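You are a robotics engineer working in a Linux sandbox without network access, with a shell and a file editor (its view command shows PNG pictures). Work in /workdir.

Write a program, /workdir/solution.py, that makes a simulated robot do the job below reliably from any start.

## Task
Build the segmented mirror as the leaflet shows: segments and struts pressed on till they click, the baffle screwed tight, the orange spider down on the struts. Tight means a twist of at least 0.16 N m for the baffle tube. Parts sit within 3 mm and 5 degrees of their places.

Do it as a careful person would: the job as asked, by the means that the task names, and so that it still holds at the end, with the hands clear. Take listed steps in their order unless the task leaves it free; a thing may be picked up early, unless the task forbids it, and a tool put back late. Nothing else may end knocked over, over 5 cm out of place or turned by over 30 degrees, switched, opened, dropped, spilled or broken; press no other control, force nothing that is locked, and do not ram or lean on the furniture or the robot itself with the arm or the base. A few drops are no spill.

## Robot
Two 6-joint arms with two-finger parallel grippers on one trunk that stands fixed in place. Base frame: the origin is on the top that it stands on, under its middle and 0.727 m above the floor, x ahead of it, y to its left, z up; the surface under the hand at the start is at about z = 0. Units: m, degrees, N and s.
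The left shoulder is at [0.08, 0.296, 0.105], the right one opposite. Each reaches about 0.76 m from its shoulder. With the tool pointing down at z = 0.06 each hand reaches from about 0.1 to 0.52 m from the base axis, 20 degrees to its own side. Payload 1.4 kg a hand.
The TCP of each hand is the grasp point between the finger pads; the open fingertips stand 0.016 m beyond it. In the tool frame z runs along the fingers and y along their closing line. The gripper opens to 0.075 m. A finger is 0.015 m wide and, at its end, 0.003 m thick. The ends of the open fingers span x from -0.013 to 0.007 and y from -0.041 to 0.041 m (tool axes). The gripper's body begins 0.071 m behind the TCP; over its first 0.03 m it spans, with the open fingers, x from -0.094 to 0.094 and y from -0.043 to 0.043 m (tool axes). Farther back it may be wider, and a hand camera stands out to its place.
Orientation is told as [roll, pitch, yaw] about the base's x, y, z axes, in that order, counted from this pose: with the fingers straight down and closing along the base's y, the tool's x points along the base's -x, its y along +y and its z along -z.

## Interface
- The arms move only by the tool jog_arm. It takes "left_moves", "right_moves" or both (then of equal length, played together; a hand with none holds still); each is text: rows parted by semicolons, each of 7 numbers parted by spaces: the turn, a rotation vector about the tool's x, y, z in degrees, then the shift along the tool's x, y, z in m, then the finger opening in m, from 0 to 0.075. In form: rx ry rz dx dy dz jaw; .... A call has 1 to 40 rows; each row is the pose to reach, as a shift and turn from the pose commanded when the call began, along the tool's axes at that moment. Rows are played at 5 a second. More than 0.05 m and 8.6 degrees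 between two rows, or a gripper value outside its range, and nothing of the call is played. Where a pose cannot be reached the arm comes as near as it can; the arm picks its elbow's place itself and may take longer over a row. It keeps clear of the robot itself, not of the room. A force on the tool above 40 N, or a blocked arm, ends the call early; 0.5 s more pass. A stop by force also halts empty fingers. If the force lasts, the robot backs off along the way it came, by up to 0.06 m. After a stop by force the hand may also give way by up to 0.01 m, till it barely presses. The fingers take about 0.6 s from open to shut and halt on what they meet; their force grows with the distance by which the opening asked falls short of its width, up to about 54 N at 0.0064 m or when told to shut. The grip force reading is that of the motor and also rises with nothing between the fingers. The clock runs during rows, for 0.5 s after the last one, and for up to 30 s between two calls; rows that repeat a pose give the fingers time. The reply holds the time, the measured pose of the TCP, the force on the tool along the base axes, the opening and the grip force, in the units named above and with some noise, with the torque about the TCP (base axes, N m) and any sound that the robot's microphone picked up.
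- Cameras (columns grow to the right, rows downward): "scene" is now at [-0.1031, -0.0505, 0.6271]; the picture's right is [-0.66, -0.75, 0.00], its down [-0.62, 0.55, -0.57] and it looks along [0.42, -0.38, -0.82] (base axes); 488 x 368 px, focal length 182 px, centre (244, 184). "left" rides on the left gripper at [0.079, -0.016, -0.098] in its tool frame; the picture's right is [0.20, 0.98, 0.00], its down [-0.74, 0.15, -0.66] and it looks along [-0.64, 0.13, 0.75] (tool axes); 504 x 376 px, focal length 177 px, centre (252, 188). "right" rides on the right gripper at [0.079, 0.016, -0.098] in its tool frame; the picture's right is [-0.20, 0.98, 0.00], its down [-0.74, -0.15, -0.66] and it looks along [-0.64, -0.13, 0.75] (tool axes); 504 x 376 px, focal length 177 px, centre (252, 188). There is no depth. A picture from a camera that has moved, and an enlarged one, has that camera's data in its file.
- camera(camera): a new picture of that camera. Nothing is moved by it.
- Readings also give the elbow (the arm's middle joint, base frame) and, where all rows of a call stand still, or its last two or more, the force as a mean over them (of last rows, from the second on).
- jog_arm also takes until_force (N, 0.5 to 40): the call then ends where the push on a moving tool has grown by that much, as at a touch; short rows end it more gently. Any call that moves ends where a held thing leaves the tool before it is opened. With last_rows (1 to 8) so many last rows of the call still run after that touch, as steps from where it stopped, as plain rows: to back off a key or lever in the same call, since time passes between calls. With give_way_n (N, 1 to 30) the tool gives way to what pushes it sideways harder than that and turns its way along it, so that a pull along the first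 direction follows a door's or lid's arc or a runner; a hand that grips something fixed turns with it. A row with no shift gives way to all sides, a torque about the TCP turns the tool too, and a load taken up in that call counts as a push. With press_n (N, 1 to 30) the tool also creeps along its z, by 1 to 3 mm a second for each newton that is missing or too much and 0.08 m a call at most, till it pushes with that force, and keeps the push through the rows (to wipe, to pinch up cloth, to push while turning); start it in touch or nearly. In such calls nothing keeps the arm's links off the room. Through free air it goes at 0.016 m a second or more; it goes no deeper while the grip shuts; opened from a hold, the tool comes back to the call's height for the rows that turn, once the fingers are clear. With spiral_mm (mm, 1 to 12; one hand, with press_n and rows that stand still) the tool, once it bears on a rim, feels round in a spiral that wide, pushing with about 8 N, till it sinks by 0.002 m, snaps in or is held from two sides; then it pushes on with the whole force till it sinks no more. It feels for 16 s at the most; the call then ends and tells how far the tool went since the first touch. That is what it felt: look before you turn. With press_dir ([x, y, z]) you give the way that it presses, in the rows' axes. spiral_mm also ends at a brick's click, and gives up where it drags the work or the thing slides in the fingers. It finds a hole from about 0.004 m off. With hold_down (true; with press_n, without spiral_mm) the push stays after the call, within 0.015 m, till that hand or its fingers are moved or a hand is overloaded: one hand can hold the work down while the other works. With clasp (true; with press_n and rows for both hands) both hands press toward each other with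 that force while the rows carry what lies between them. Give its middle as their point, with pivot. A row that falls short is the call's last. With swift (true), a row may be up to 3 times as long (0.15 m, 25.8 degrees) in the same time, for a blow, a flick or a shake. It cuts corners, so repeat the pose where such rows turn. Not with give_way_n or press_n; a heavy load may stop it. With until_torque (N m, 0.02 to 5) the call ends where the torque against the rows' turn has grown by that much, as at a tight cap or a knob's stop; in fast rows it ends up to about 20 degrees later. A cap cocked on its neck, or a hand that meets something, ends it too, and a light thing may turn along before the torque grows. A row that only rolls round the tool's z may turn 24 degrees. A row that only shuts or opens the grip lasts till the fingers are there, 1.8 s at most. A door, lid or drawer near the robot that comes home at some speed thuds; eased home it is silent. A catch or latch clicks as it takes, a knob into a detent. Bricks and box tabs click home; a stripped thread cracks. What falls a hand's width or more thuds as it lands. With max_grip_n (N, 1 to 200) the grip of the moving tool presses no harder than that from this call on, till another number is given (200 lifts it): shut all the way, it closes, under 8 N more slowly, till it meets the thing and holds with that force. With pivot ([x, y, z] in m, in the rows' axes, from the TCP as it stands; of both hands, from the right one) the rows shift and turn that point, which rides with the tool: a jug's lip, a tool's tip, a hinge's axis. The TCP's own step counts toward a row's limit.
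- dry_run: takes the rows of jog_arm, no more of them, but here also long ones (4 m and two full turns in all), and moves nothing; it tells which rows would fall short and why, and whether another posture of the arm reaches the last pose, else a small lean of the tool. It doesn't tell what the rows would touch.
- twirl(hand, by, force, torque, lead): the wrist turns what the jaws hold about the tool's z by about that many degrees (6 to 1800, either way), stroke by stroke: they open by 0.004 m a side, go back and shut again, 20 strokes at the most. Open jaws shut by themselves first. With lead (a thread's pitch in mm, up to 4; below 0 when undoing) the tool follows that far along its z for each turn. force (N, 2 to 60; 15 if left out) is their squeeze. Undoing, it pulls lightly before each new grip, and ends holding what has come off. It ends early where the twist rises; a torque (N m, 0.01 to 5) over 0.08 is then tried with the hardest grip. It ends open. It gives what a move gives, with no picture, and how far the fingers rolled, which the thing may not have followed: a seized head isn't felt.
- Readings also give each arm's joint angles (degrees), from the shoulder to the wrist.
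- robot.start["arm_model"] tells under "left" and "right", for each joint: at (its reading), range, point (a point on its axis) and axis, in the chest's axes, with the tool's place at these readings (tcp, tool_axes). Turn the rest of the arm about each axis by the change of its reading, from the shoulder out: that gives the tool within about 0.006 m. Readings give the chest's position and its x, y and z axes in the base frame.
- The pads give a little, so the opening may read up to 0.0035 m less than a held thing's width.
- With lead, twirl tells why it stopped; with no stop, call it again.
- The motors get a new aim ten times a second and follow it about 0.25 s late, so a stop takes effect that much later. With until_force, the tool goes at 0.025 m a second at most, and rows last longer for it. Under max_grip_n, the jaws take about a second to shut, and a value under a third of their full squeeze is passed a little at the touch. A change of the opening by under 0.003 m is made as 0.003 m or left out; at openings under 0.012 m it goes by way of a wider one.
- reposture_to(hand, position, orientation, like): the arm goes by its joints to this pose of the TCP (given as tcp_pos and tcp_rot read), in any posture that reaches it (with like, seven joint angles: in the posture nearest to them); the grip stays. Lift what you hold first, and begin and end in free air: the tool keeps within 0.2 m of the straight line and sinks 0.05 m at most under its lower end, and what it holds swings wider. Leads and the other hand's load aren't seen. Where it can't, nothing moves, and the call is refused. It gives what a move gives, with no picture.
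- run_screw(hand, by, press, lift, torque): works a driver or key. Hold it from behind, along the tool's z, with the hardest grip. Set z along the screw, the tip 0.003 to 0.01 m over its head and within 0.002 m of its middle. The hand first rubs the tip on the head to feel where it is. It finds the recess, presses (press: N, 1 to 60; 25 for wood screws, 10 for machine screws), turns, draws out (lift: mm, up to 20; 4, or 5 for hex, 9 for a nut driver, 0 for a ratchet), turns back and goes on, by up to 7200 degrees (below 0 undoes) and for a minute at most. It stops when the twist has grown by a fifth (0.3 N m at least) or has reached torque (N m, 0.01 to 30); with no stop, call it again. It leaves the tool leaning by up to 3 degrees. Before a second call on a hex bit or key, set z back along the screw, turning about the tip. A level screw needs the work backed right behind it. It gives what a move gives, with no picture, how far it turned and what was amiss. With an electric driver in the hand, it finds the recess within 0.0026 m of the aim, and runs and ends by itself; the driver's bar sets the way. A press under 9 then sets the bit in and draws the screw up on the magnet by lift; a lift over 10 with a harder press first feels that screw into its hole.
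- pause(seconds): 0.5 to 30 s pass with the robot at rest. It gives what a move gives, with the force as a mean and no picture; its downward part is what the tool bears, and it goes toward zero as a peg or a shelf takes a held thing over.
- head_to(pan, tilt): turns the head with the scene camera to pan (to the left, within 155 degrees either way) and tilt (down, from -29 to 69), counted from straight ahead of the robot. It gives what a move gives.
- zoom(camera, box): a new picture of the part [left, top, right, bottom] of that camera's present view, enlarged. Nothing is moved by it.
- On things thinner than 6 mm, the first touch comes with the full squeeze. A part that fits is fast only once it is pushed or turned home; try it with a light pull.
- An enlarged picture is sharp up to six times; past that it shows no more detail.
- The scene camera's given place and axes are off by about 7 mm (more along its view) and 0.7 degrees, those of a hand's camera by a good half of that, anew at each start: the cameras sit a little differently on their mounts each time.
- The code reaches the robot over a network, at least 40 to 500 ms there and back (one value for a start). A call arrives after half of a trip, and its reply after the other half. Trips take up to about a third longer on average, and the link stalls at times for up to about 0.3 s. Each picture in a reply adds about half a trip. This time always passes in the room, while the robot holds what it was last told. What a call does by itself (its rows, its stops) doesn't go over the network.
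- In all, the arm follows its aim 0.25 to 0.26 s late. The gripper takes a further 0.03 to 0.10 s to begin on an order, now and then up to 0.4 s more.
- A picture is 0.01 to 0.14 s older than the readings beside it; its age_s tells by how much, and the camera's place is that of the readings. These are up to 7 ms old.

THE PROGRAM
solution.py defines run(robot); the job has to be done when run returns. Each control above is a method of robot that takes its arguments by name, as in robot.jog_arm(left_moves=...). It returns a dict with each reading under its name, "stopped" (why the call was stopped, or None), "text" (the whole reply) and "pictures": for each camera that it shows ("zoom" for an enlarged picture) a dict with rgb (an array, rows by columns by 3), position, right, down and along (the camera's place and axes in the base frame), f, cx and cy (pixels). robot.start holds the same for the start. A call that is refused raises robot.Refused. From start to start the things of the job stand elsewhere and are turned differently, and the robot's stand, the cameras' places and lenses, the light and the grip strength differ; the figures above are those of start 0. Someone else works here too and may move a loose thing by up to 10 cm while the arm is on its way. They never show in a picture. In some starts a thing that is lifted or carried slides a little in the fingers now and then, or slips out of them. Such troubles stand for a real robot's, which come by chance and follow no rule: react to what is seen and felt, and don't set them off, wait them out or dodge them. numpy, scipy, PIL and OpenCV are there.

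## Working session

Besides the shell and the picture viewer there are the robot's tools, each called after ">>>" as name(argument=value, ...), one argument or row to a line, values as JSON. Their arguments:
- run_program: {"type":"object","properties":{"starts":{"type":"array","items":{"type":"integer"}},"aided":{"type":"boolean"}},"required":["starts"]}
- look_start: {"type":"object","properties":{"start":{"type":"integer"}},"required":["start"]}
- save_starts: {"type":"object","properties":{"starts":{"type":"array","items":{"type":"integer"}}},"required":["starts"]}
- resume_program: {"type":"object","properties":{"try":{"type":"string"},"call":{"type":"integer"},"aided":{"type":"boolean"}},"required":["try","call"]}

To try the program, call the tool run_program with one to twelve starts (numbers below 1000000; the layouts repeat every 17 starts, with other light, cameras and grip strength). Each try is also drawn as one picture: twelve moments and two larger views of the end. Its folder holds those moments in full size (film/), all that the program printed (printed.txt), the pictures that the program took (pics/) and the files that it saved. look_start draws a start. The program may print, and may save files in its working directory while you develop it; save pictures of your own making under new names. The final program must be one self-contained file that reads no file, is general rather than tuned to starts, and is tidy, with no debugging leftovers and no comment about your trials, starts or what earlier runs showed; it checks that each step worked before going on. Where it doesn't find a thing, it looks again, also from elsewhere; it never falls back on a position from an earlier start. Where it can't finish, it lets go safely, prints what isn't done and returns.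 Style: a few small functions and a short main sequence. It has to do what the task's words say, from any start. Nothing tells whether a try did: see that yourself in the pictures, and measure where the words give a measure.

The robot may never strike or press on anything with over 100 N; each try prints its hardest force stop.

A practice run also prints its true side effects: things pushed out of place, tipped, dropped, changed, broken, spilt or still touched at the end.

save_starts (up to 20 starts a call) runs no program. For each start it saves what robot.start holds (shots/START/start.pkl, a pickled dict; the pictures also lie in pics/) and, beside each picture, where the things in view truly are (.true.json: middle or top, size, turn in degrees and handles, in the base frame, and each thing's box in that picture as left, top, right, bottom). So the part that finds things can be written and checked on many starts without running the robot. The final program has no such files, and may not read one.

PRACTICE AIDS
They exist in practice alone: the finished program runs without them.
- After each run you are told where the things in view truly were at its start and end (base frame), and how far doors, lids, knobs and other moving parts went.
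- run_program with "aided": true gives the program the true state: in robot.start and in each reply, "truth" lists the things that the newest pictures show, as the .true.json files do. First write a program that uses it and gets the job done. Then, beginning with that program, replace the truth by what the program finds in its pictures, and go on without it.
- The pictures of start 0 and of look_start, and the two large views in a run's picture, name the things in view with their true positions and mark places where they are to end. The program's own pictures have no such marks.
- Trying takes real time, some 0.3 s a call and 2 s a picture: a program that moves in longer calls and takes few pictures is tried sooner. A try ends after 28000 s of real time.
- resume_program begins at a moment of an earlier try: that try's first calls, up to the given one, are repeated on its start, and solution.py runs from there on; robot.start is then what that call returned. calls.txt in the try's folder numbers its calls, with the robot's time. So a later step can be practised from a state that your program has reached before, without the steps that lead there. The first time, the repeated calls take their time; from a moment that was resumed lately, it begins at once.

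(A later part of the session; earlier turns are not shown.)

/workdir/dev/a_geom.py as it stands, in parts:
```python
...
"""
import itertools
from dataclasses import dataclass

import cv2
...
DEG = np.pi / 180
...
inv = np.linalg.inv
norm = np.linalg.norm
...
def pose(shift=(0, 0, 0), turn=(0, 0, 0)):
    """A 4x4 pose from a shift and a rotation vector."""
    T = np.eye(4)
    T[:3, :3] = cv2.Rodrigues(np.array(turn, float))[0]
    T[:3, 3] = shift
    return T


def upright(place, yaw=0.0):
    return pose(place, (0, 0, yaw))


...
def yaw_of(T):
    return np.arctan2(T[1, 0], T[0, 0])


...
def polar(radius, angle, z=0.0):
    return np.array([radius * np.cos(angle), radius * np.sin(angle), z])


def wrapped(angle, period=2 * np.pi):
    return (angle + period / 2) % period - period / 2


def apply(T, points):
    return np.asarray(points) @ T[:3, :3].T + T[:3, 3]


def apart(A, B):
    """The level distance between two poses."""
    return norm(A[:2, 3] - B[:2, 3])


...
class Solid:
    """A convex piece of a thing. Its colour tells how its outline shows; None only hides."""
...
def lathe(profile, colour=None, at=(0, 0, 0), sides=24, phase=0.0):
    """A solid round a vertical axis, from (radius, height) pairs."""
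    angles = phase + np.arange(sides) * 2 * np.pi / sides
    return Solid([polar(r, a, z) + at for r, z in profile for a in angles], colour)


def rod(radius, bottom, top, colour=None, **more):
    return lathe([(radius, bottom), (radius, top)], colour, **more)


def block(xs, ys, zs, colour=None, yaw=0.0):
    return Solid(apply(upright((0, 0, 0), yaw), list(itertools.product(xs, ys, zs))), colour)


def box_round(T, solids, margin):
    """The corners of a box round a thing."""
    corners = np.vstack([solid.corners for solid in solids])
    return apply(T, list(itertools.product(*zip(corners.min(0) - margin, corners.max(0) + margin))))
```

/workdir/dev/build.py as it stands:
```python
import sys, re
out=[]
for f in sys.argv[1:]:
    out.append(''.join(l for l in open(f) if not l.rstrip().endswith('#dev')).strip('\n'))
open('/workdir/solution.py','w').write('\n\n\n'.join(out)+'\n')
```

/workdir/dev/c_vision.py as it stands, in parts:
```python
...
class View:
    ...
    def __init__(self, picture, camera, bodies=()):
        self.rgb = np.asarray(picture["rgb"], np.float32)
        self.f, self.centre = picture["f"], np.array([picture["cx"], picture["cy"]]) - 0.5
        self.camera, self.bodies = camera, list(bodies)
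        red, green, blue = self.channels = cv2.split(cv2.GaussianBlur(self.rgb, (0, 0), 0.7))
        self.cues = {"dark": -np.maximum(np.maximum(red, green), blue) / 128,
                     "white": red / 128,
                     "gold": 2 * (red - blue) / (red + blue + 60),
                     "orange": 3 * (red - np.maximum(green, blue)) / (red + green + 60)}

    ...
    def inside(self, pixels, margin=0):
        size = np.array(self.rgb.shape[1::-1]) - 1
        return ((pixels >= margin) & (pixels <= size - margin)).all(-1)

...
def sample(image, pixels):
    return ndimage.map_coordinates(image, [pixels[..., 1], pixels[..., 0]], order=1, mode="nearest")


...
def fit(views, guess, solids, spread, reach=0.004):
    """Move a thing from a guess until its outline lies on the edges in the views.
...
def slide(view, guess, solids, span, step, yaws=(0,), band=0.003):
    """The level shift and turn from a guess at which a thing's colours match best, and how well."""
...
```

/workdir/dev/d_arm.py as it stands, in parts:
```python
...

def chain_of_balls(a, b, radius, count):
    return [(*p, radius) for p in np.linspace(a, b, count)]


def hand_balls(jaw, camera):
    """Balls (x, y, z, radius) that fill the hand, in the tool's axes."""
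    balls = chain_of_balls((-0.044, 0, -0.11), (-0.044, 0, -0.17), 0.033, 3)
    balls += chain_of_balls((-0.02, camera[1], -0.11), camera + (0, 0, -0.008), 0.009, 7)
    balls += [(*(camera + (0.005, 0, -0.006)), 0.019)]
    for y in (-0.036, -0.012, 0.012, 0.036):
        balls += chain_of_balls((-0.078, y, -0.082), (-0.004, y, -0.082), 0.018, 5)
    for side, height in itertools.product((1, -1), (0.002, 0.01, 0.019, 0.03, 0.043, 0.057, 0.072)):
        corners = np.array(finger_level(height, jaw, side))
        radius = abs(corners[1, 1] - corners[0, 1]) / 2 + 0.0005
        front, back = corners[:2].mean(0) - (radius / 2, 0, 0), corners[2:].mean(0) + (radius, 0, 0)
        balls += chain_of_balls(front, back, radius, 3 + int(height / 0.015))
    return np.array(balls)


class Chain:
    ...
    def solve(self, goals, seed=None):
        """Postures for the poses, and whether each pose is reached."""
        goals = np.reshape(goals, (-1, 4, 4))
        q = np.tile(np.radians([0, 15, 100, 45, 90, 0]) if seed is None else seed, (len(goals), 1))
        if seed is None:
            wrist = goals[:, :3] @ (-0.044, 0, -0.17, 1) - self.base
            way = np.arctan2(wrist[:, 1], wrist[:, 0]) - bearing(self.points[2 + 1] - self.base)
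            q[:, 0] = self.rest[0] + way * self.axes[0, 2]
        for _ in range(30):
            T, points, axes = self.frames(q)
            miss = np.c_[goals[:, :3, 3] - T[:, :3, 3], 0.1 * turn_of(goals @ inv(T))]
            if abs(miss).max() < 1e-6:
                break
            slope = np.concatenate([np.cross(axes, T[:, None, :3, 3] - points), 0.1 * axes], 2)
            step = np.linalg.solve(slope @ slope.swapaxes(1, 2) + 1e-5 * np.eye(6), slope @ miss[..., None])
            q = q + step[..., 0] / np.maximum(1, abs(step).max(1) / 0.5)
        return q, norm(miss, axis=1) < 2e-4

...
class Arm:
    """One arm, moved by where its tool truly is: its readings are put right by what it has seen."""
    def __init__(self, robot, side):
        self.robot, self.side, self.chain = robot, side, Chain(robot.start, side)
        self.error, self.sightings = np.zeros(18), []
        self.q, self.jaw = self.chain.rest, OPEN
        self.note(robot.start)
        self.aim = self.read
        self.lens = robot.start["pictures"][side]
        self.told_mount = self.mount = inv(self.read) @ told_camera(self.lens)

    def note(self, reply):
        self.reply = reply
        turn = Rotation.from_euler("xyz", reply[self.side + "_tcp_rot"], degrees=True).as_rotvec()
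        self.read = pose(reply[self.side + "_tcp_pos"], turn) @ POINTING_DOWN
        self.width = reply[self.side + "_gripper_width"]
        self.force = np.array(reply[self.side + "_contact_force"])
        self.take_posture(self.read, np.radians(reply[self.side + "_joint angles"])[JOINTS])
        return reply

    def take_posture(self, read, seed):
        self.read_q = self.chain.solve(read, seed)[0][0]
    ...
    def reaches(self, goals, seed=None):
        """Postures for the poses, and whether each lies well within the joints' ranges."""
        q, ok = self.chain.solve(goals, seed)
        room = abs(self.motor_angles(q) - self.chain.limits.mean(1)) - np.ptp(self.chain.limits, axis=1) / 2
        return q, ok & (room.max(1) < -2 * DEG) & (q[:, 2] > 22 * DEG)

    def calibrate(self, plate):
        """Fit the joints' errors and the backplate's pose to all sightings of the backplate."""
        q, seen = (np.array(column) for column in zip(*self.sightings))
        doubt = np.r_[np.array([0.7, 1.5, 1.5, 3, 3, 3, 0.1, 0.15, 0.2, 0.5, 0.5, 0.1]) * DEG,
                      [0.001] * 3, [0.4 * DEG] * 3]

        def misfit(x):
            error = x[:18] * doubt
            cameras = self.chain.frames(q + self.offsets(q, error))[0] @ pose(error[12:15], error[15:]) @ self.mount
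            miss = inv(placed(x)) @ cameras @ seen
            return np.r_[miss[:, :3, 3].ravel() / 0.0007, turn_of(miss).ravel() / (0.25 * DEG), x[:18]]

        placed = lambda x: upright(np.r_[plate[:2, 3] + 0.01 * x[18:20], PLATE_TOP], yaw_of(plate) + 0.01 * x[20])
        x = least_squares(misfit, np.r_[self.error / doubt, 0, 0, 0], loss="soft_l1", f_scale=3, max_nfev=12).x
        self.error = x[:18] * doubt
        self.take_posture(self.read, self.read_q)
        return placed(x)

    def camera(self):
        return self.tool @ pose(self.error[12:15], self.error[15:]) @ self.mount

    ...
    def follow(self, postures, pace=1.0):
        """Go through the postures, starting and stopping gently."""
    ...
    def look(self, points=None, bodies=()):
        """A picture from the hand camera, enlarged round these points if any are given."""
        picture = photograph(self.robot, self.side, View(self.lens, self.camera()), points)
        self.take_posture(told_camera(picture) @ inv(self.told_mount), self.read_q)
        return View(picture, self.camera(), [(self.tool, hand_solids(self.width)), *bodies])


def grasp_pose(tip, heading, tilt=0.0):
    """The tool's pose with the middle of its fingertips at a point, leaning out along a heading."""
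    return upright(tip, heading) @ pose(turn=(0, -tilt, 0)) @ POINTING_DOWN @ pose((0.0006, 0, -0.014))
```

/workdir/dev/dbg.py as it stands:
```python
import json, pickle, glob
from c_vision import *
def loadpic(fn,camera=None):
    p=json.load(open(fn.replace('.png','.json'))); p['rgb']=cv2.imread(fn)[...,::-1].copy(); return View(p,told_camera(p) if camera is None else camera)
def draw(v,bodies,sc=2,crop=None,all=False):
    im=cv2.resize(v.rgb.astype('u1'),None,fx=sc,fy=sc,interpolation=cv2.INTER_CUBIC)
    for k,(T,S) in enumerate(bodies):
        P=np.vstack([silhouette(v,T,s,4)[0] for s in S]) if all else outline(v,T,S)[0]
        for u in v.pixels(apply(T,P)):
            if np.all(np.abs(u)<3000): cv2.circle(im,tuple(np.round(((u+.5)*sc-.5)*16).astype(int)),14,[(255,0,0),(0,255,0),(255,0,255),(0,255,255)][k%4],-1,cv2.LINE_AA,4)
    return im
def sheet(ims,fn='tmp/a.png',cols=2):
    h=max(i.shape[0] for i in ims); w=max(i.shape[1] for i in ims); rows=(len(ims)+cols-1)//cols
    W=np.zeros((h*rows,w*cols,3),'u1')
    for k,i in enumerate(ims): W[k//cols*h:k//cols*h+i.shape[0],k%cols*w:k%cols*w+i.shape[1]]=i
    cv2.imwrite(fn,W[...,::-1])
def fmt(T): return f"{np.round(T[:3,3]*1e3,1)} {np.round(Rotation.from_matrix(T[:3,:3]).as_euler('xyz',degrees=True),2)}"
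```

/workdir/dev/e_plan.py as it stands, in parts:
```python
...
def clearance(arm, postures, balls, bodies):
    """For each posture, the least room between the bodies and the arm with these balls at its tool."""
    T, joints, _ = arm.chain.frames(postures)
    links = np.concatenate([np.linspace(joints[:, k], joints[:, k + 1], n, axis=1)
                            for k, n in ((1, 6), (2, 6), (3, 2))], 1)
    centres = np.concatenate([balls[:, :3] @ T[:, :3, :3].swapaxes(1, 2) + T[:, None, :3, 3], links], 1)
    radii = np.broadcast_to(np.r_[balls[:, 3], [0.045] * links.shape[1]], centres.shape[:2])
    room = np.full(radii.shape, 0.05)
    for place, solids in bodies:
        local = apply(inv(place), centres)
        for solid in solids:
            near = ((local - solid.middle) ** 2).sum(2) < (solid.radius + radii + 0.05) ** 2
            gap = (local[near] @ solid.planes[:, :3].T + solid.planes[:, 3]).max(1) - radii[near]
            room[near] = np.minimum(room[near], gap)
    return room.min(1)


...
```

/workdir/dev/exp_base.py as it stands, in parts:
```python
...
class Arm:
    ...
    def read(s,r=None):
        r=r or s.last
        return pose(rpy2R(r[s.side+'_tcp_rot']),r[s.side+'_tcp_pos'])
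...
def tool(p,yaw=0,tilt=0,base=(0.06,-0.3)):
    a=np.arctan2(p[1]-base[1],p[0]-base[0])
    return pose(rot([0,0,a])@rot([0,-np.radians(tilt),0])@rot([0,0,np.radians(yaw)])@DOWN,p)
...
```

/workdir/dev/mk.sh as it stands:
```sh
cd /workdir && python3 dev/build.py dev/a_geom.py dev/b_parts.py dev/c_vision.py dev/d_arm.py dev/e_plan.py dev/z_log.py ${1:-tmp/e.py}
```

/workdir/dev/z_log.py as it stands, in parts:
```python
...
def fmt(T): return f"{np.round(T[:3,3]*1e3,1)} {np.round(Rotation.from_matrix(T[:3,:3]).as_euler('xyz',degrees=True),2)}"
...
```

View /workdir/tmp/a.png

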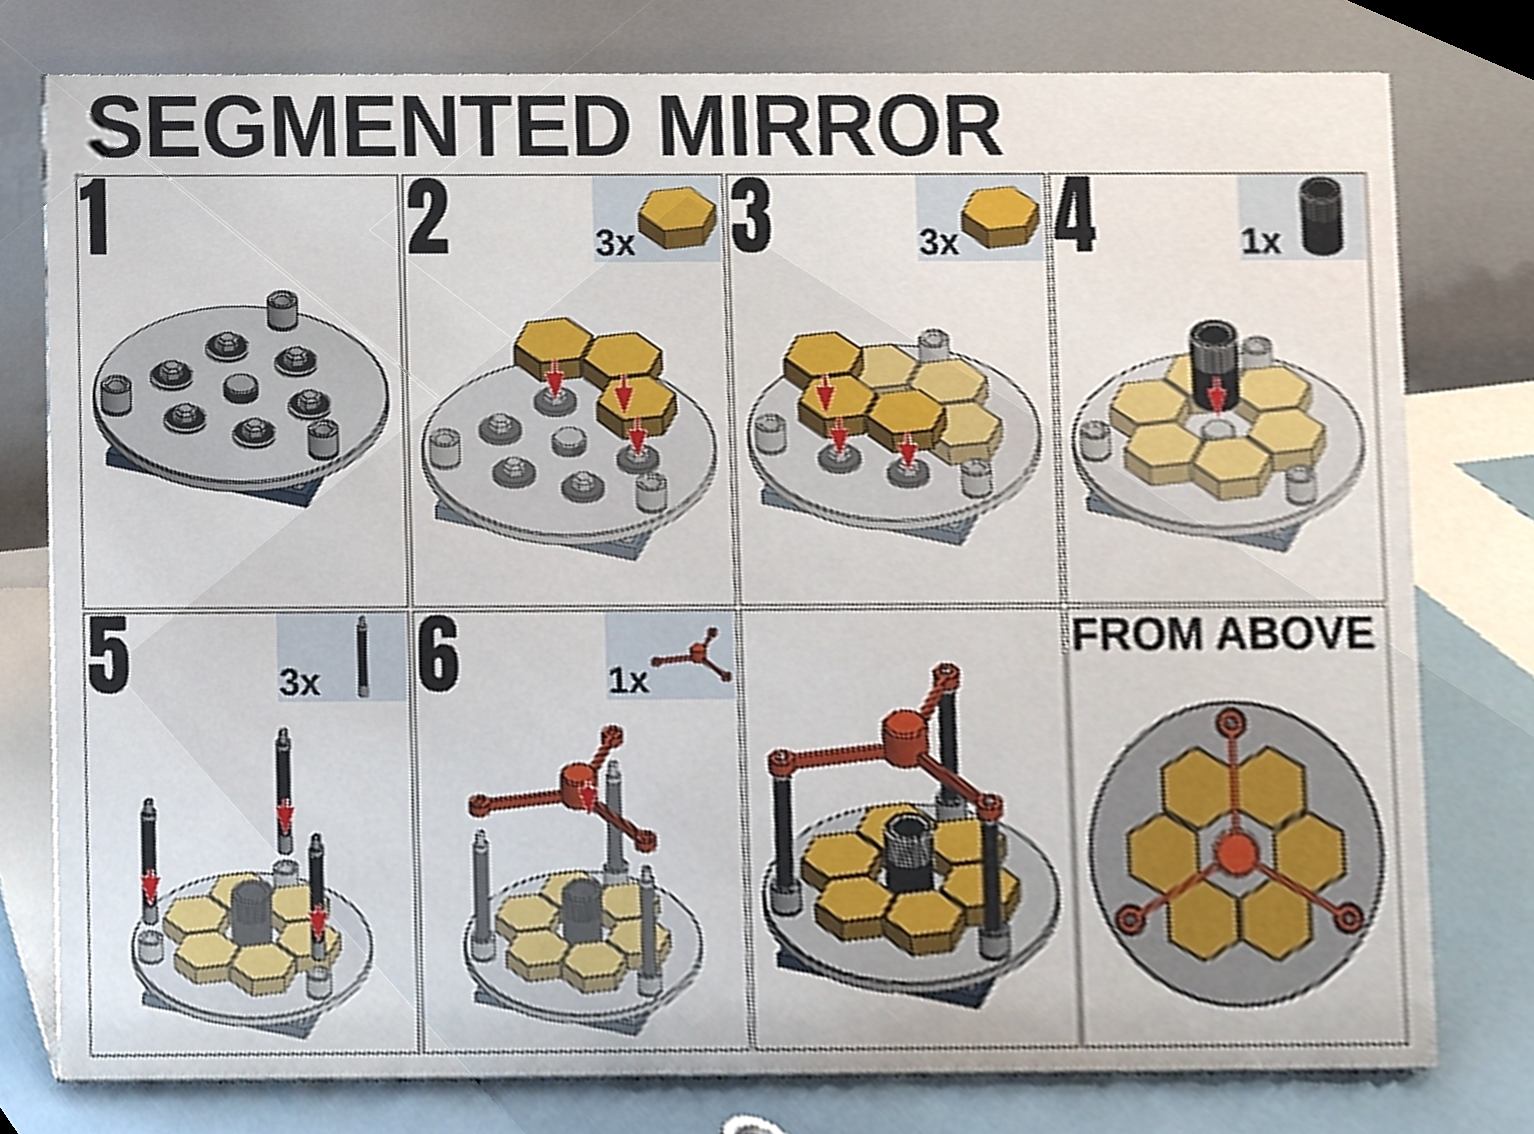

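```bash
cd /workdir && cat > dev/b_parts.py <<'E'
from a_geom import *  #dev


# ---------------------------------------------------------------- the kit

# The backplate's x axis points to the socket that is nearest to the leaflet.
PLATE_TOP = 0.029
PEGS = [upright(polar(0.052, a * DEG, 0.003), a * DEG) for a in range(-90, 270, 60)]
SOCKETS = [upright(polar(0.090, a * DEG, 0.002)) for a in (0, 120, 240)]
PLATE = [rod(0.1049, -0.0089, -0.0011, "white", sides=48), rod(0.011, 0, 0.012)]
for spot in (peg[:3, 3] * (1, 1, 0) for peg in PEGS):
    PLATE += [rod(0.01495, -0.0003, 0.003, "dark", at=spot), rod(0.008, 0, 0.011, at=spot, sides=6)]
for spot in (socket[:3, 3] * (1, 1, 0) for socket in SOCKETS):
    PLATE += [rod(0.010, 0, 0.0178, at=spot), rod(0.0062, 0.0179, 0.018, "dark", at=spot)]

HEXAGON = [lathe([(0.0283, 0), (0.02872, 0.0004), (0.02872, 0.0157), (0.0284, 0.016)], "gold", sides=6, phase=30 * DEG)]
TUBE = [lathe([(0.017, 0), (0.0174, 0.032), (0.0174, 0.055), (0.0164, 0.056)], "dark")]
STICK = [rod(0.0059, 0, 0.014), rod(0.0059, 0.014, 0.108, "dark"), rod(0.0059, 0.108, 0.114, "white"),
         lathe([(0.003, 0.114), (0.003, 0.125), (0.001, 0.128)], "white", sides=12)]
STAR = [lathe([(0.016, 0), (0.016, 0.025), (0.0142, 0.027)], "orange")]
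for arm_angle in (0, 120 * DEG, 240 * DEG):
    STAR += [block((0.012, 0.083), (-0.0019, 0.0019), (0, 0.0085), "orange", arm_angle),
             rod(0.0091, 0, 0.0082, "orange", at=polar(0.09, arm_angle))]

CUPS = [pose((x, 0, 0.005)) for x in (-0.05, 0, 0.05)]
RACK = [block((-0.084, 0.084), (-0.0235, 0.0235), (0, 0.005), "blue")]
RACK += [rod(0.0119, 0, 0.024, "blue", at=cup[:3, 3]) for cup in CUPS]


def print_on_leaflet(across, up, colour):
    """A patch of the leaflet's face, from its edges along and up the face."""
    face = pose((0, -0.0965, 0), (63 * DEG, 0, 0))
    return Solid(apply(face, list(itertools.product(across, up, (0.001, 0.002)))), colour)


TENT = Solid([(x, y, z) for x in (-0.21, 0.21) for y, z in ((-0.0965, 0), (0.0965, 0), (0.039, 0.266))])
LEAFLET = [print_on_leaflet((-0.21, 0.21), (0, 0.297), "white")]
E
cat >> dev/a_geom.py <<'E'


def placed(T, solids):
    return [Solid(apply(T, solid.corners), solid.colour) for solid in solids]
E
sed -i 's/placed = lambda x/moved = lambda x/; s/inv(placed(x))/inv(moved(x))/; s/return placed(x)/return moved(x)/' dev/d_arm.py
python3 - <<'E'
s=open('/workdir/dev/c_vision.py').read()
s=s.replace('''"white": red / 128,''','''"white": red / 128, "blue": -red / 128,''')
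s+='''

def spots(view, colour, height, size, centre, radius):
    """Places round a centre where a patch of this colour and size stands out, the plainest first."""
    pitch = 0.004
    axis = np.arange(-radius, radius, pitch)
    grid = np.stack(np.broadcast_arrays(centre[0] + axis[:, None], centre[1] + axis, height), -1)
    pixels = view.pixels(grid)
    top = sample(view.cues[colour], pixels)
    contrast = ndimage.gaussian_filter(top, 0.5 * size / pitch) - ndimage.gaussian_filter(top, size / pitch)
    peaks = (contrast == ndimage.maximum_filter(contrast, int(2 * size / pitch))) & (contrast > 0.02)
    peaks &= view.inside(pixels) & (np.hypot(axis[:, None], axis) < radius)
    return grid[peaks][np.argsort(-contrast[peaks])] * (1, 1, 0)
'''
open('/workdir/dev/c_vision.py','w').write(s)
E
cat > dev/tr.py <<'E'
from dbg import *
from b_parts import *
def truths(i):
    T={}
    for f in glob.glob(f'/workdir/shots/{i}/pics/*.true.json'):
        d=json.load(open(f)); d=d if isinstance(d,list) else d.get('things',d)
        for t in d: T[(t['name'],tuple(t['centre']))]=t
    return list(T.values())
E
cat > tmp/t.py <<'E'
import sys,time; sys.path.insert(0,'dev')
from tr import *
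np.set_printoptions(suppress=True,linewidth=200)
P={}
for i in range(17):
    v=loadpic(f'shots/{i}/pics/000_scene.png'); t0=time.time()
    C=spots(v,'white',0.03,0.08,(0.25,0),0.6)[:8]
    R=[slide(v,upright(c+(0,0,PLATE_TOP)),PLATE,0.048,0.004,np.arange(0,120,8)*DEG,0.004) for c in C]
    k=np.argmax([r[0] for r in R]); f=fit([v],R[k][1],PLATE,[.01,.01,.001,.001,.001,.1],0.008)
    T=truths(i); st=np.array([t['centre'] for t in T if t['name']=='carbon strut']); 
    yaw=[t['yaw'] for t in T if t['name']=='carbon strut'][0]*DEG
    B=upright(f.pose[:3,3]*(1,1,0),yaw); P[i]=B
    print(i,k,np.round(sorted([r[0] for r in R])[::-1][:3],2),round(f.share,2),'yaw-rack',round(wrapped(yaw_of(f.pose)-yaw-90*DEG,120*DEG)/DEG,1),'rack',apply(inv(B),st)[:,:2].round(2).tolist(),
      [(t['name'][:7],*apply(inv(B),t['centre'])[:2].round(2).tolist(),round(t['yaw']-yaw/DEG)) for t in T if t['name'] in('leaflet',)],
      [(t['name'][:3],*apply(inv(B),t['centre'])[:2].round(2).tolist()) for t in T if t['name'][:3] in('sec','baf','coi')],'seg',np.array([apply(inv(B),t['centre'])[:2] for t in T if t['name'][:3]=='mir']).min(0).round(2),np.array([apply(inv(B),t['centre'])[:2] for t in T if t['name'][:3]=='mir']).max(0).round(2),round(time.time()-t0,1))
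pickle.dump(P,open('tmp/benchframes.pkl','wb'))
E
python3 tmp/t.py
```

```text
0 2 [0.69 0.2  0.18] 0.94 yaw-rack 0.2 rack [[0.28, -0.03]] [('leaflet', 0.09, 0.23, -6)] [('sec', 0.33, -0.23), ('baf', 0.37, 0.02)] seg [-0.35 -0.24] [-0.    0.06] 1.3
1 3 [0.9  0.23 0.22] 0.91 yaw-rack 0.7 rack [[0.18, -0.03], [0.23, -0.03], [0.28, -0.03]] [('leaflet', 0.06, 0.23, -8)] [('sec', 0.33, -0.2), ('baf', 0.11, -0.19)] seg [-0.32 -0.21] [0.01 0.06] 1.3
2 4 [0.87 0.28 0.25] 0.98 yaw-rack -0.2 rack [[0.18, -0.03], [0.23, -0.03], [0.28, -0.03]] [] [('sec', 0.31, -0.19), ('baf', 0.12, -0.16)] seg [-0.4  -0.16] [0.03 0.06] 1.2
3 1 [0.23 0.23 0.23] 0.24 yaw-rack -40.2 rack [[0.2, 0.03], [0.25, 0.03], [0.3, 0.03]] [('leaflet', 0.09, 0.3, 2)] [('sec', 0.42, -0.01), ('baf', 0.23, 0.15), ('coi', -0.64, -0.02)] seg [-0.35 -0.14] [-0.1   0.09] 0.8
4 3 [0.67 0.25 0.18] 0.67 yaw-rack 59.7 rack [[0.19, -0.02], [0.24, -0.02], [0.29, -0.02]] [('leaflet', -0.03, 0.23, -5)] [('sec', 0.31, -0.2), ('baf', -0.21, -0.11)] seg [-0.32 -0.18] [0.14 0.1 ] 1.1
5 6 [0.63 0.19 0.18] 0.81 yaw-rack -0.0 rack [[0.18, -0.03], [0.23, -0.03], [0.28, -0.03]] [('leaflet', 0.1, 0.24, 3)] [('sec', 0.21, -0.18), ('baf', 0.17, 0.07)] seg [-0.29 -0.26] [-0.05  0.03] 1.3
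6 3 [0.67 0.21 0.18] 0.7 yaw-rack 59.9 rack [[0.19, -0.02], [0.24, -0.02], [0.29, -0.02]] [('leaflet', 0.01, 0.23, 0)] [('sec', 0.43, -0.04), ('baf', 0.13, -0.08)] seg [-0.28 -0.19] [0.04 0.13] 1.2
7 4 [0.71 0.26 0.25] 0.94 yaw-rack -0.4 rack [[0.17, -0.03], [0.22, -0.03], [0.27, -0.03]] [] [('sec', 0.4, -0.04), ('baf', 0.18, -0.12)] seg [-0.37 -0.24] [0.1 0. ] 1.2
8 3 [0.84 0.24 0.18] 0.99 yaw-rack -0.1 rack [[0.17, -0.03], [0.22, -0.03], [0.27, -0.03]] [('leaflet', 0.03, 0.22, 2)] [('sec', 0.4, -0.18), ('baf', 0.07, -0.25)] seg [-0.3  -0.21] [0.04 0.15] 1.2
9 5 [0.79 0.2  0.19] 0.96 yaw-rack 0.1 rack [[0.19, -0.02], [0.24, -0.02], [0.29, -0.02]] [('leaflet', -0.02, 0.23, 8)] [('sec', 0.36, 0.11), ('baf', 0.3, -0.16)] seg [-0.35 -0.2 ] [ 0.18 -0.05] 1.3
10 3 [0.7  0.25 0.22] 0.74 yaw-rack 59.1 rack [[0.16, -0.04], [0.21, -0.04], [0.26, -0.04]] [('leaflet', 0.08, 0.18, -5)] [('sec', 0.28, -0.19), ('baf', 0.05, -0.26)] seg [-0.3  -0.26] [0.03 0.01] 1.3
11 0 [0.23 0.19 0.19] 0.27 yaw-rack -14.6 rack [[0.09, -0.11], [0.14, -0.11], [0.19, -0.11]] [('leaflet', -0.01, 0.14, 1)] [('sec', 0.2, -0.29), ('baf', -0.22, -0.25)] seg [-0.43 -0.35] [-0.07 -0.02] 1.3
12 5 [0.67 0.17 0.16] 0.75 yaw-rack 59.6 rack [[0.17, -0.02], [0.22, -0.02], [0.27, -0.02]] [] [('sec', 0.43, -0.12), ('baf', 0.2, -0.14), ('coi', -0.66, -0.07)] seg [-0.38 -0.14] [0.03 0.05] 1.2
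13 3 [0.83 0.16 0.15] 0.88 yaw-rack -0.1 rack [[0.18, -0.02], [0.23, -0.02], [0.28, -0.02]] [('leaflet', -0.12, 0.23, -1)] [('sec', 0.42, -0.17), ('baf', 0.17, -0.08)] seg [-0.35 -0.21] [0.04 0.07] 1.3
14 3 [0.78 0.22 0.17] 0.94 yaw-rack 0.8 rack [[0.18, -0.04], [0.23, -0.04], [0.28, -0.04]] [('leaflet', 0.02, 0.21, 8)] [('sec', 0.34, -0.18), ('baf', 0.31, 0.1)] seg [-0.26 -0.21] [0.16 0.19] 1.1
15 3 [0.82 0.21 0.19] 0.94 yaw-rack 0.7 rack [[0.17, -0.02], [0.22, -0.02], [0.27, -0.02]] [('leaflet', -0.09, 0.23, -2)] [('sec', 0.38, -0.17), ('baf', 0.06, -0.1)] seg [-0.38 -0.12] [-0.09  0.06] 1.4
16 5 [0.69 0.19 0.17] 0.73 yaw-rack -59.6 rack [[0.17, -0.03], [0.22, -0.03], [0.27, -0.03]] [] [('sec', 0.41, -0.11), ('baf', 0.17, -0.19), ('coi', -0.66, -0.08)] seg [-0.33 -0.19] [0.09 0.09] 1.3
```

```bash
cd /workdir && python3 - <<'E'
s=open('dev/b_parts.py').read()
s=s[:s.index("def print_on_leaflet")]
s+='''def printed(across, up, colour):
    """A patch of the leaflet's face, from its edges along and up the face."""
    face = pose((0, -0.0965, 0), (63 * DEG, 0, 0))
    layers = (0, 0.001) if colour == "white" else (0.001, 0.002)
    return Solid(apply(face, list(itertools.product(across, up, layers))), colour)


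TENT = [Solid([(x, y, z) for x in (-0.21, 0.21) for y, z in ((-0.0965, 0), (0.0965, 0), (0.039, 0.266))])]
PAGE = [printed((-0.21, 0.21), (0, 0.297), "white"), printed((-0.197, 0.088), (0.272, 0.291), "dark")]
PAGE += [printed((x - 0.026, x + 0.026), (y - 0.016, y + 0.016), "gold") for x, y in (
    (-0.038, 0.208), (0.050, 0.200), (0.149, 0.189), (-0.151, 0.042), (-0.048, 0.042), (0.052, 0.056), (0.151, 0.064))]


@dataclass(eq=False)
class Kind:
    """A kind of thing, with what it takes to find it."""
    name: str
    solids: list
    turns: int          # how many of its turns about its upright axis look alike; 24 if it is round
    colour: str         # from afar it is a patch of this colour,
    height: float       # at this height
    size: float         # and of about this radius


@dataclass(eq=False)
class Part(Kind):
    """A kind of part, with what it takes to grip it and to put it on."""
    balls: list
    width: float
    headings: range     # of the hand, in the part's axes
    tilts: tuple        # of the hand, the best first
    grip_height: float  # of the fingertips
    lead: float         # how far above its place it first meets what it goes on


ANY_HEADING = range(0, 360, 15)
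BACKPLATE = Kind("backplate", PLATE, 3, "white", PLATE_TOP, 0.08)
FULL_RACK = Kind("strut rack", RACK + [s for cup in CUPS for s in placed(cup, STICK)], 2, "dark", 0.03, 0.03)
SEGMENT = Part("mirror segment", HEXAGON, 6, "gold", 0.012, 0.025,
               [(*polar(0.02, a * DEG, 0.008), 0.01) for a in range(30, 390, 60)],
               0.050, range(30, 390, 60), (10, 0, 20, 30), 0.0065, 0.008)
BAFFLE = Part("baffle tube", TUBE, 24, "dark", 0.03, 0.02, row_of_balls((0, 0, 0.015), (0, 0, 0.04), 0.02, 3),
              0.035, ANY_HEADING, (0,), 0.036, 0.012)
STRUT = Part("strut", STICK, 24, "dark", 0.006, 0.01, row_of_balls((0, 0, 0.006), (0, 0, 0.122), 0.007, 12),
             0.012, ANY_HEADING, (20, 30, 10, 40), 0.07, 0.018)
SPIDER = Part("spider", STAR, 3, "orange", 0.02, 0.02,
              [b for a in (0, 120, 240) for b in row_of_balls((0, 0, 0.008), polar(0.09, a * DEG, 0.005), 0.01, 7)],
              0.032, ANY_HEADING, (20, 10, 30), 0.0145, 0.014)
'''
open('dev/b_parts.py','w').write(s)
s=open('dev/d_arm.py').read()
old=s[s.index("def chain_of_balls"):s.index("def hand_balls")]
s=s.replace(old,'').replace('chain_of_balls','row_of_balls')
s=s.replace("wrist = goals[:, :3] @ (-0.044, 0, -0.17, 1) - self.base","wrist = goals[:, :3] @ (-0.044, 0, -0.17, 1) - self.base").replace("self.points[2 + 1]","self.points[3]")
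s=s.replace('''        return reply

    def take_posture''','''        self.heard += re.findall(r"heard: (.*)", reply["text"])
        return reply

    def take_posture''').replace("self.error, self.sightings = np.zeros(18), []","self.error, self.sightings, self.heard = np.zeros(18), [], []")
open('dev/d_arm.py','w').write(s)
s=open('dev/a_geom.py').read().replace("import itertools\n","import itertools\nimport re\n")
s+='''

def row_of_balls(a, b, radius, count):
    return [(*p, radius) for p in np.linspace(a, b, count)]
'''
open('dev/a_geom.py','w').write(s)
s=open('dev/e_plan.py').read()
old=s[s.index("    links = np.concatenate"):s.index("    centres =")]
s=s.replace(old,'''    links = np.concatenate([np.linspace(joints[:, k], joints[:, k + 1], n, axis=1)
                            for k, n in ((1, 6), (2, 6), (3, 2))], 1)[:, 3:]
''')
open('dev/e_plan.py','w').write(s)
E
cat > dev/f_find.py <<'E'
from e_plan import *  #dev


# ---------------------------------------------------------------- finding things

def turns_to_try(kind):
    return [0] if kind.turns == 24 else np.arange(0, 360 / kind.turns, np.clip(0.5 / kind.size, 6, 12) if kind is not SPIDER else 4) * DEG


def pinpoint(view, guess, solids, span=0.02, yaws=(0,), depth=0.004):
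    """Fit a thing that stands upright, starting from a rough guess."""
    T = slide(view, guess, solids, span, span / 8, yaws, span / 8)[1]
    T = fit([view], T, solids, (0.01, 0.01, depth, 0.005, 0.005, 0.1), span / 4).pose
    return fit([view], T, solids, (0.003, 0.003, depth / 2, 0.005, 0.005, 0.05), 0.002)


def search(look, kind, centre, radius, wanted=1, allowed=lambda T: True):
    """Up to so many things of a kind round a centre: spotted in a whole picture, proved in a close one."""
    whole, found = look(), []
    level = (0, 0, PLATE_TOP * (kind is BACKPLATE))
    guesses = [upright(spot + level) for spot in spots(whole, kind.colour, kind.height, kind.size, centre, radius)]
    span = max(0.02, 0.7 * kind.size) if kind is not FULL_RACK else 0.06
    rough = [slide(whole, T, kind.solids, span, 0.004, turns_to_try(kind), 0.004)
             for T in list(filter(allowed, guesses))[:wanted + 14]]
    for score, T in sorted(rough, key=lambda match: -match[0])[:wanted + 3]:
        if score > 0.12 and len(found) < wanted and allowed(T) and all(apart(T, F) > 0.04 for F in found):
            view = look(box_round(T, kind.solids, 0.03))
            yaws = np.arange(-8, 9, 2) * DEG if kind.turns < 24 else [0]
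            best = max((pinpoint(view, T @ upright((0, 0, 0), turn * DEG), kind.solids, 0.016, yaws)
                        for turn in (0, 60)[:1 + (kind is BACKPLATE)]), key=lambda f: f.count)
            print("   ", kind.name, round(score, 2), fmt(best.pose), round(best.share, 2), best.count)  #dev
            if best.share > 0.6 and best.count > 25:
                found.append(best.pose)
    return found


def find_leaflet(look, plate):
    """The leaflet's pose. It stands close to the backplate, facing it."""
    whole = look()
    guesses = [upright(plate[:3, 3] * (1, 1, 0), yaw * DEG) @ pose((0, 0.22, 0)) for yaw in range(0, 360, 5)]
    score, T = max((slide(whole, T, PAGE, 0.15, 0.01, band=0.012) for T in guesses), key=lambda match: match[0])
    best = pinpoint(look(box_round(T, TENT, 0.02)), T, PAGE, 0.04, np.arange(-4, 5, 2) * DEG, 0.001)
    print("    leaflet", round(score, 2), fmt(best.pose), round(best.share, 2), best.count)  #dev
    return [best.pose] if score > 0.15 else []
E
cat > tmp/t.py <<'E'
import sys,time; sys.path.insert(0,'dev')
from tr import *
import f_find; from f_find import *; f_find.fmt=fmt
np.set_printoptions(suppress=True,linewidth=200)
P=pickle.load(open('tmp/benchframes.pkl','rb')); ims=[]
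for i in (0,1,2,4,5,7,9,10,12):
    v=loadpic(f'shots/{i}/pics/000_scene.png'); t0=time.time()
    L=find_leaflet(lambda p=None:v,P[i]); print(i,[(t['centre'],t['yaw']) for t in truths(i) if t['name']=='leaflet'],time.time()-t0)
    ims.append(draw(v,[(l,PAGE) for l in L],1.3))
sheet(ims,'tmp/a.png',3)
E
python3 tmp/t.py
```

```text
    leaflet 0.43 [ 635.9 -149.3    0.1] [ -0.09  -0.01 -50.31] 0.68 118
0 [([0.633, -0.156, 0.133], -51.0)] 1.8529343605041504
    leaflet 0.5 [538.4 -55.3   0.2] [ -0.1    0.21 -52.43] 0.74 179
1 [([0.542, -0.062, 0.133], -53.0)] 2.2495410442352295
    leaflet 0.44 [ 628.4 -111.8    0.1] [ -0.06  -0.11 -45.06] 0.56 108
2 [] 1.856081247329712
    leaflet 0.42 [524.7 -72.3  -0.5] [  0.17  -0.04 -50.58] 0.64 134
4 [([0.54, -0.069, 0.133], -50.0)] 1.6580252647399902
    leaflet 0.28 [193.7 398.9   0. ] [  0.02   0.01 108.59] 0.27 30
5 [([0.224, 0.578, 0.133], 48.0)] 2.0245072841644287
    leaflet 0.36 [ 611.1 -142.2    0.2] [ -0.12  -0.1  -45.66] 0.56 98
7 [] 1.671013355255127
    leaflet 0.36 [597.7  93.2  -0.1] [   0.03   -0.1  -127.45] 0.44 94
9 [([0.569, 0.097, 0.133], -127.0)] 2.0022735595703125
    leaflet 0.29 [ 615.4 -141.3    0.2] [ -0.08  -0.07 -50.33] 0.55 113
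10 [([0.57, -0.152, 0.133], -50.0)] 1.9861133098602295
    leaflet 0.29 [  73.3 -267.6   -0. ] [  0.03   0.01 100.49] 0.16 30
12 [] 1.6204190254211426
```

```bash
cd /workdir && cat >> dev/e_plan.py <<'E'


def draw_in(arm):
    """Lift the hand and draw it straight back toward its shoulder."""
    radius = norm(arm.tool[:2, 3] - arm.chain.base[:2])
    folds = arm.reaches([grasp_pose(arm.chain.base + (r, 0, 0.165), 0, 15 * DEG) for r in (radius - 0.015, 0.17)])[0]
    arm.follow([np.r_[arm.q[0], fold[1:5], arm.q[5] * share] for fold, share in zip(folds, (1, 0))])
E
cat > tmp/e.py <<'E'
def run(robot):
    A=[Arm(robot,s) for s in ('left','right')]
    for a in A: draw_in(a); print(a.side,np.round(a.q/DEG))
    P=[robot.camera(camera='scene')]; T=P[0]['truth']; P=[P[0]['pictures']['scene']]
    for i in range(3):
        for j in range(3):
            P.append(robot.zoom(camera='scene',box=[i*160,j*120,i*160+168,j*120+127])['pictures']['zoom'])
    pickle.dump(dict(P=P,truth=T,q=[a.q for a in A]),open('survey.pkl','wb'))
E
sed -i 's#dev/e_plan.py#dev/e_plan.py dev/f_find.py#' dev/mk.sh; sh dev/mk.sh; python3 -c "import solution"
```

```text
(no output)
```

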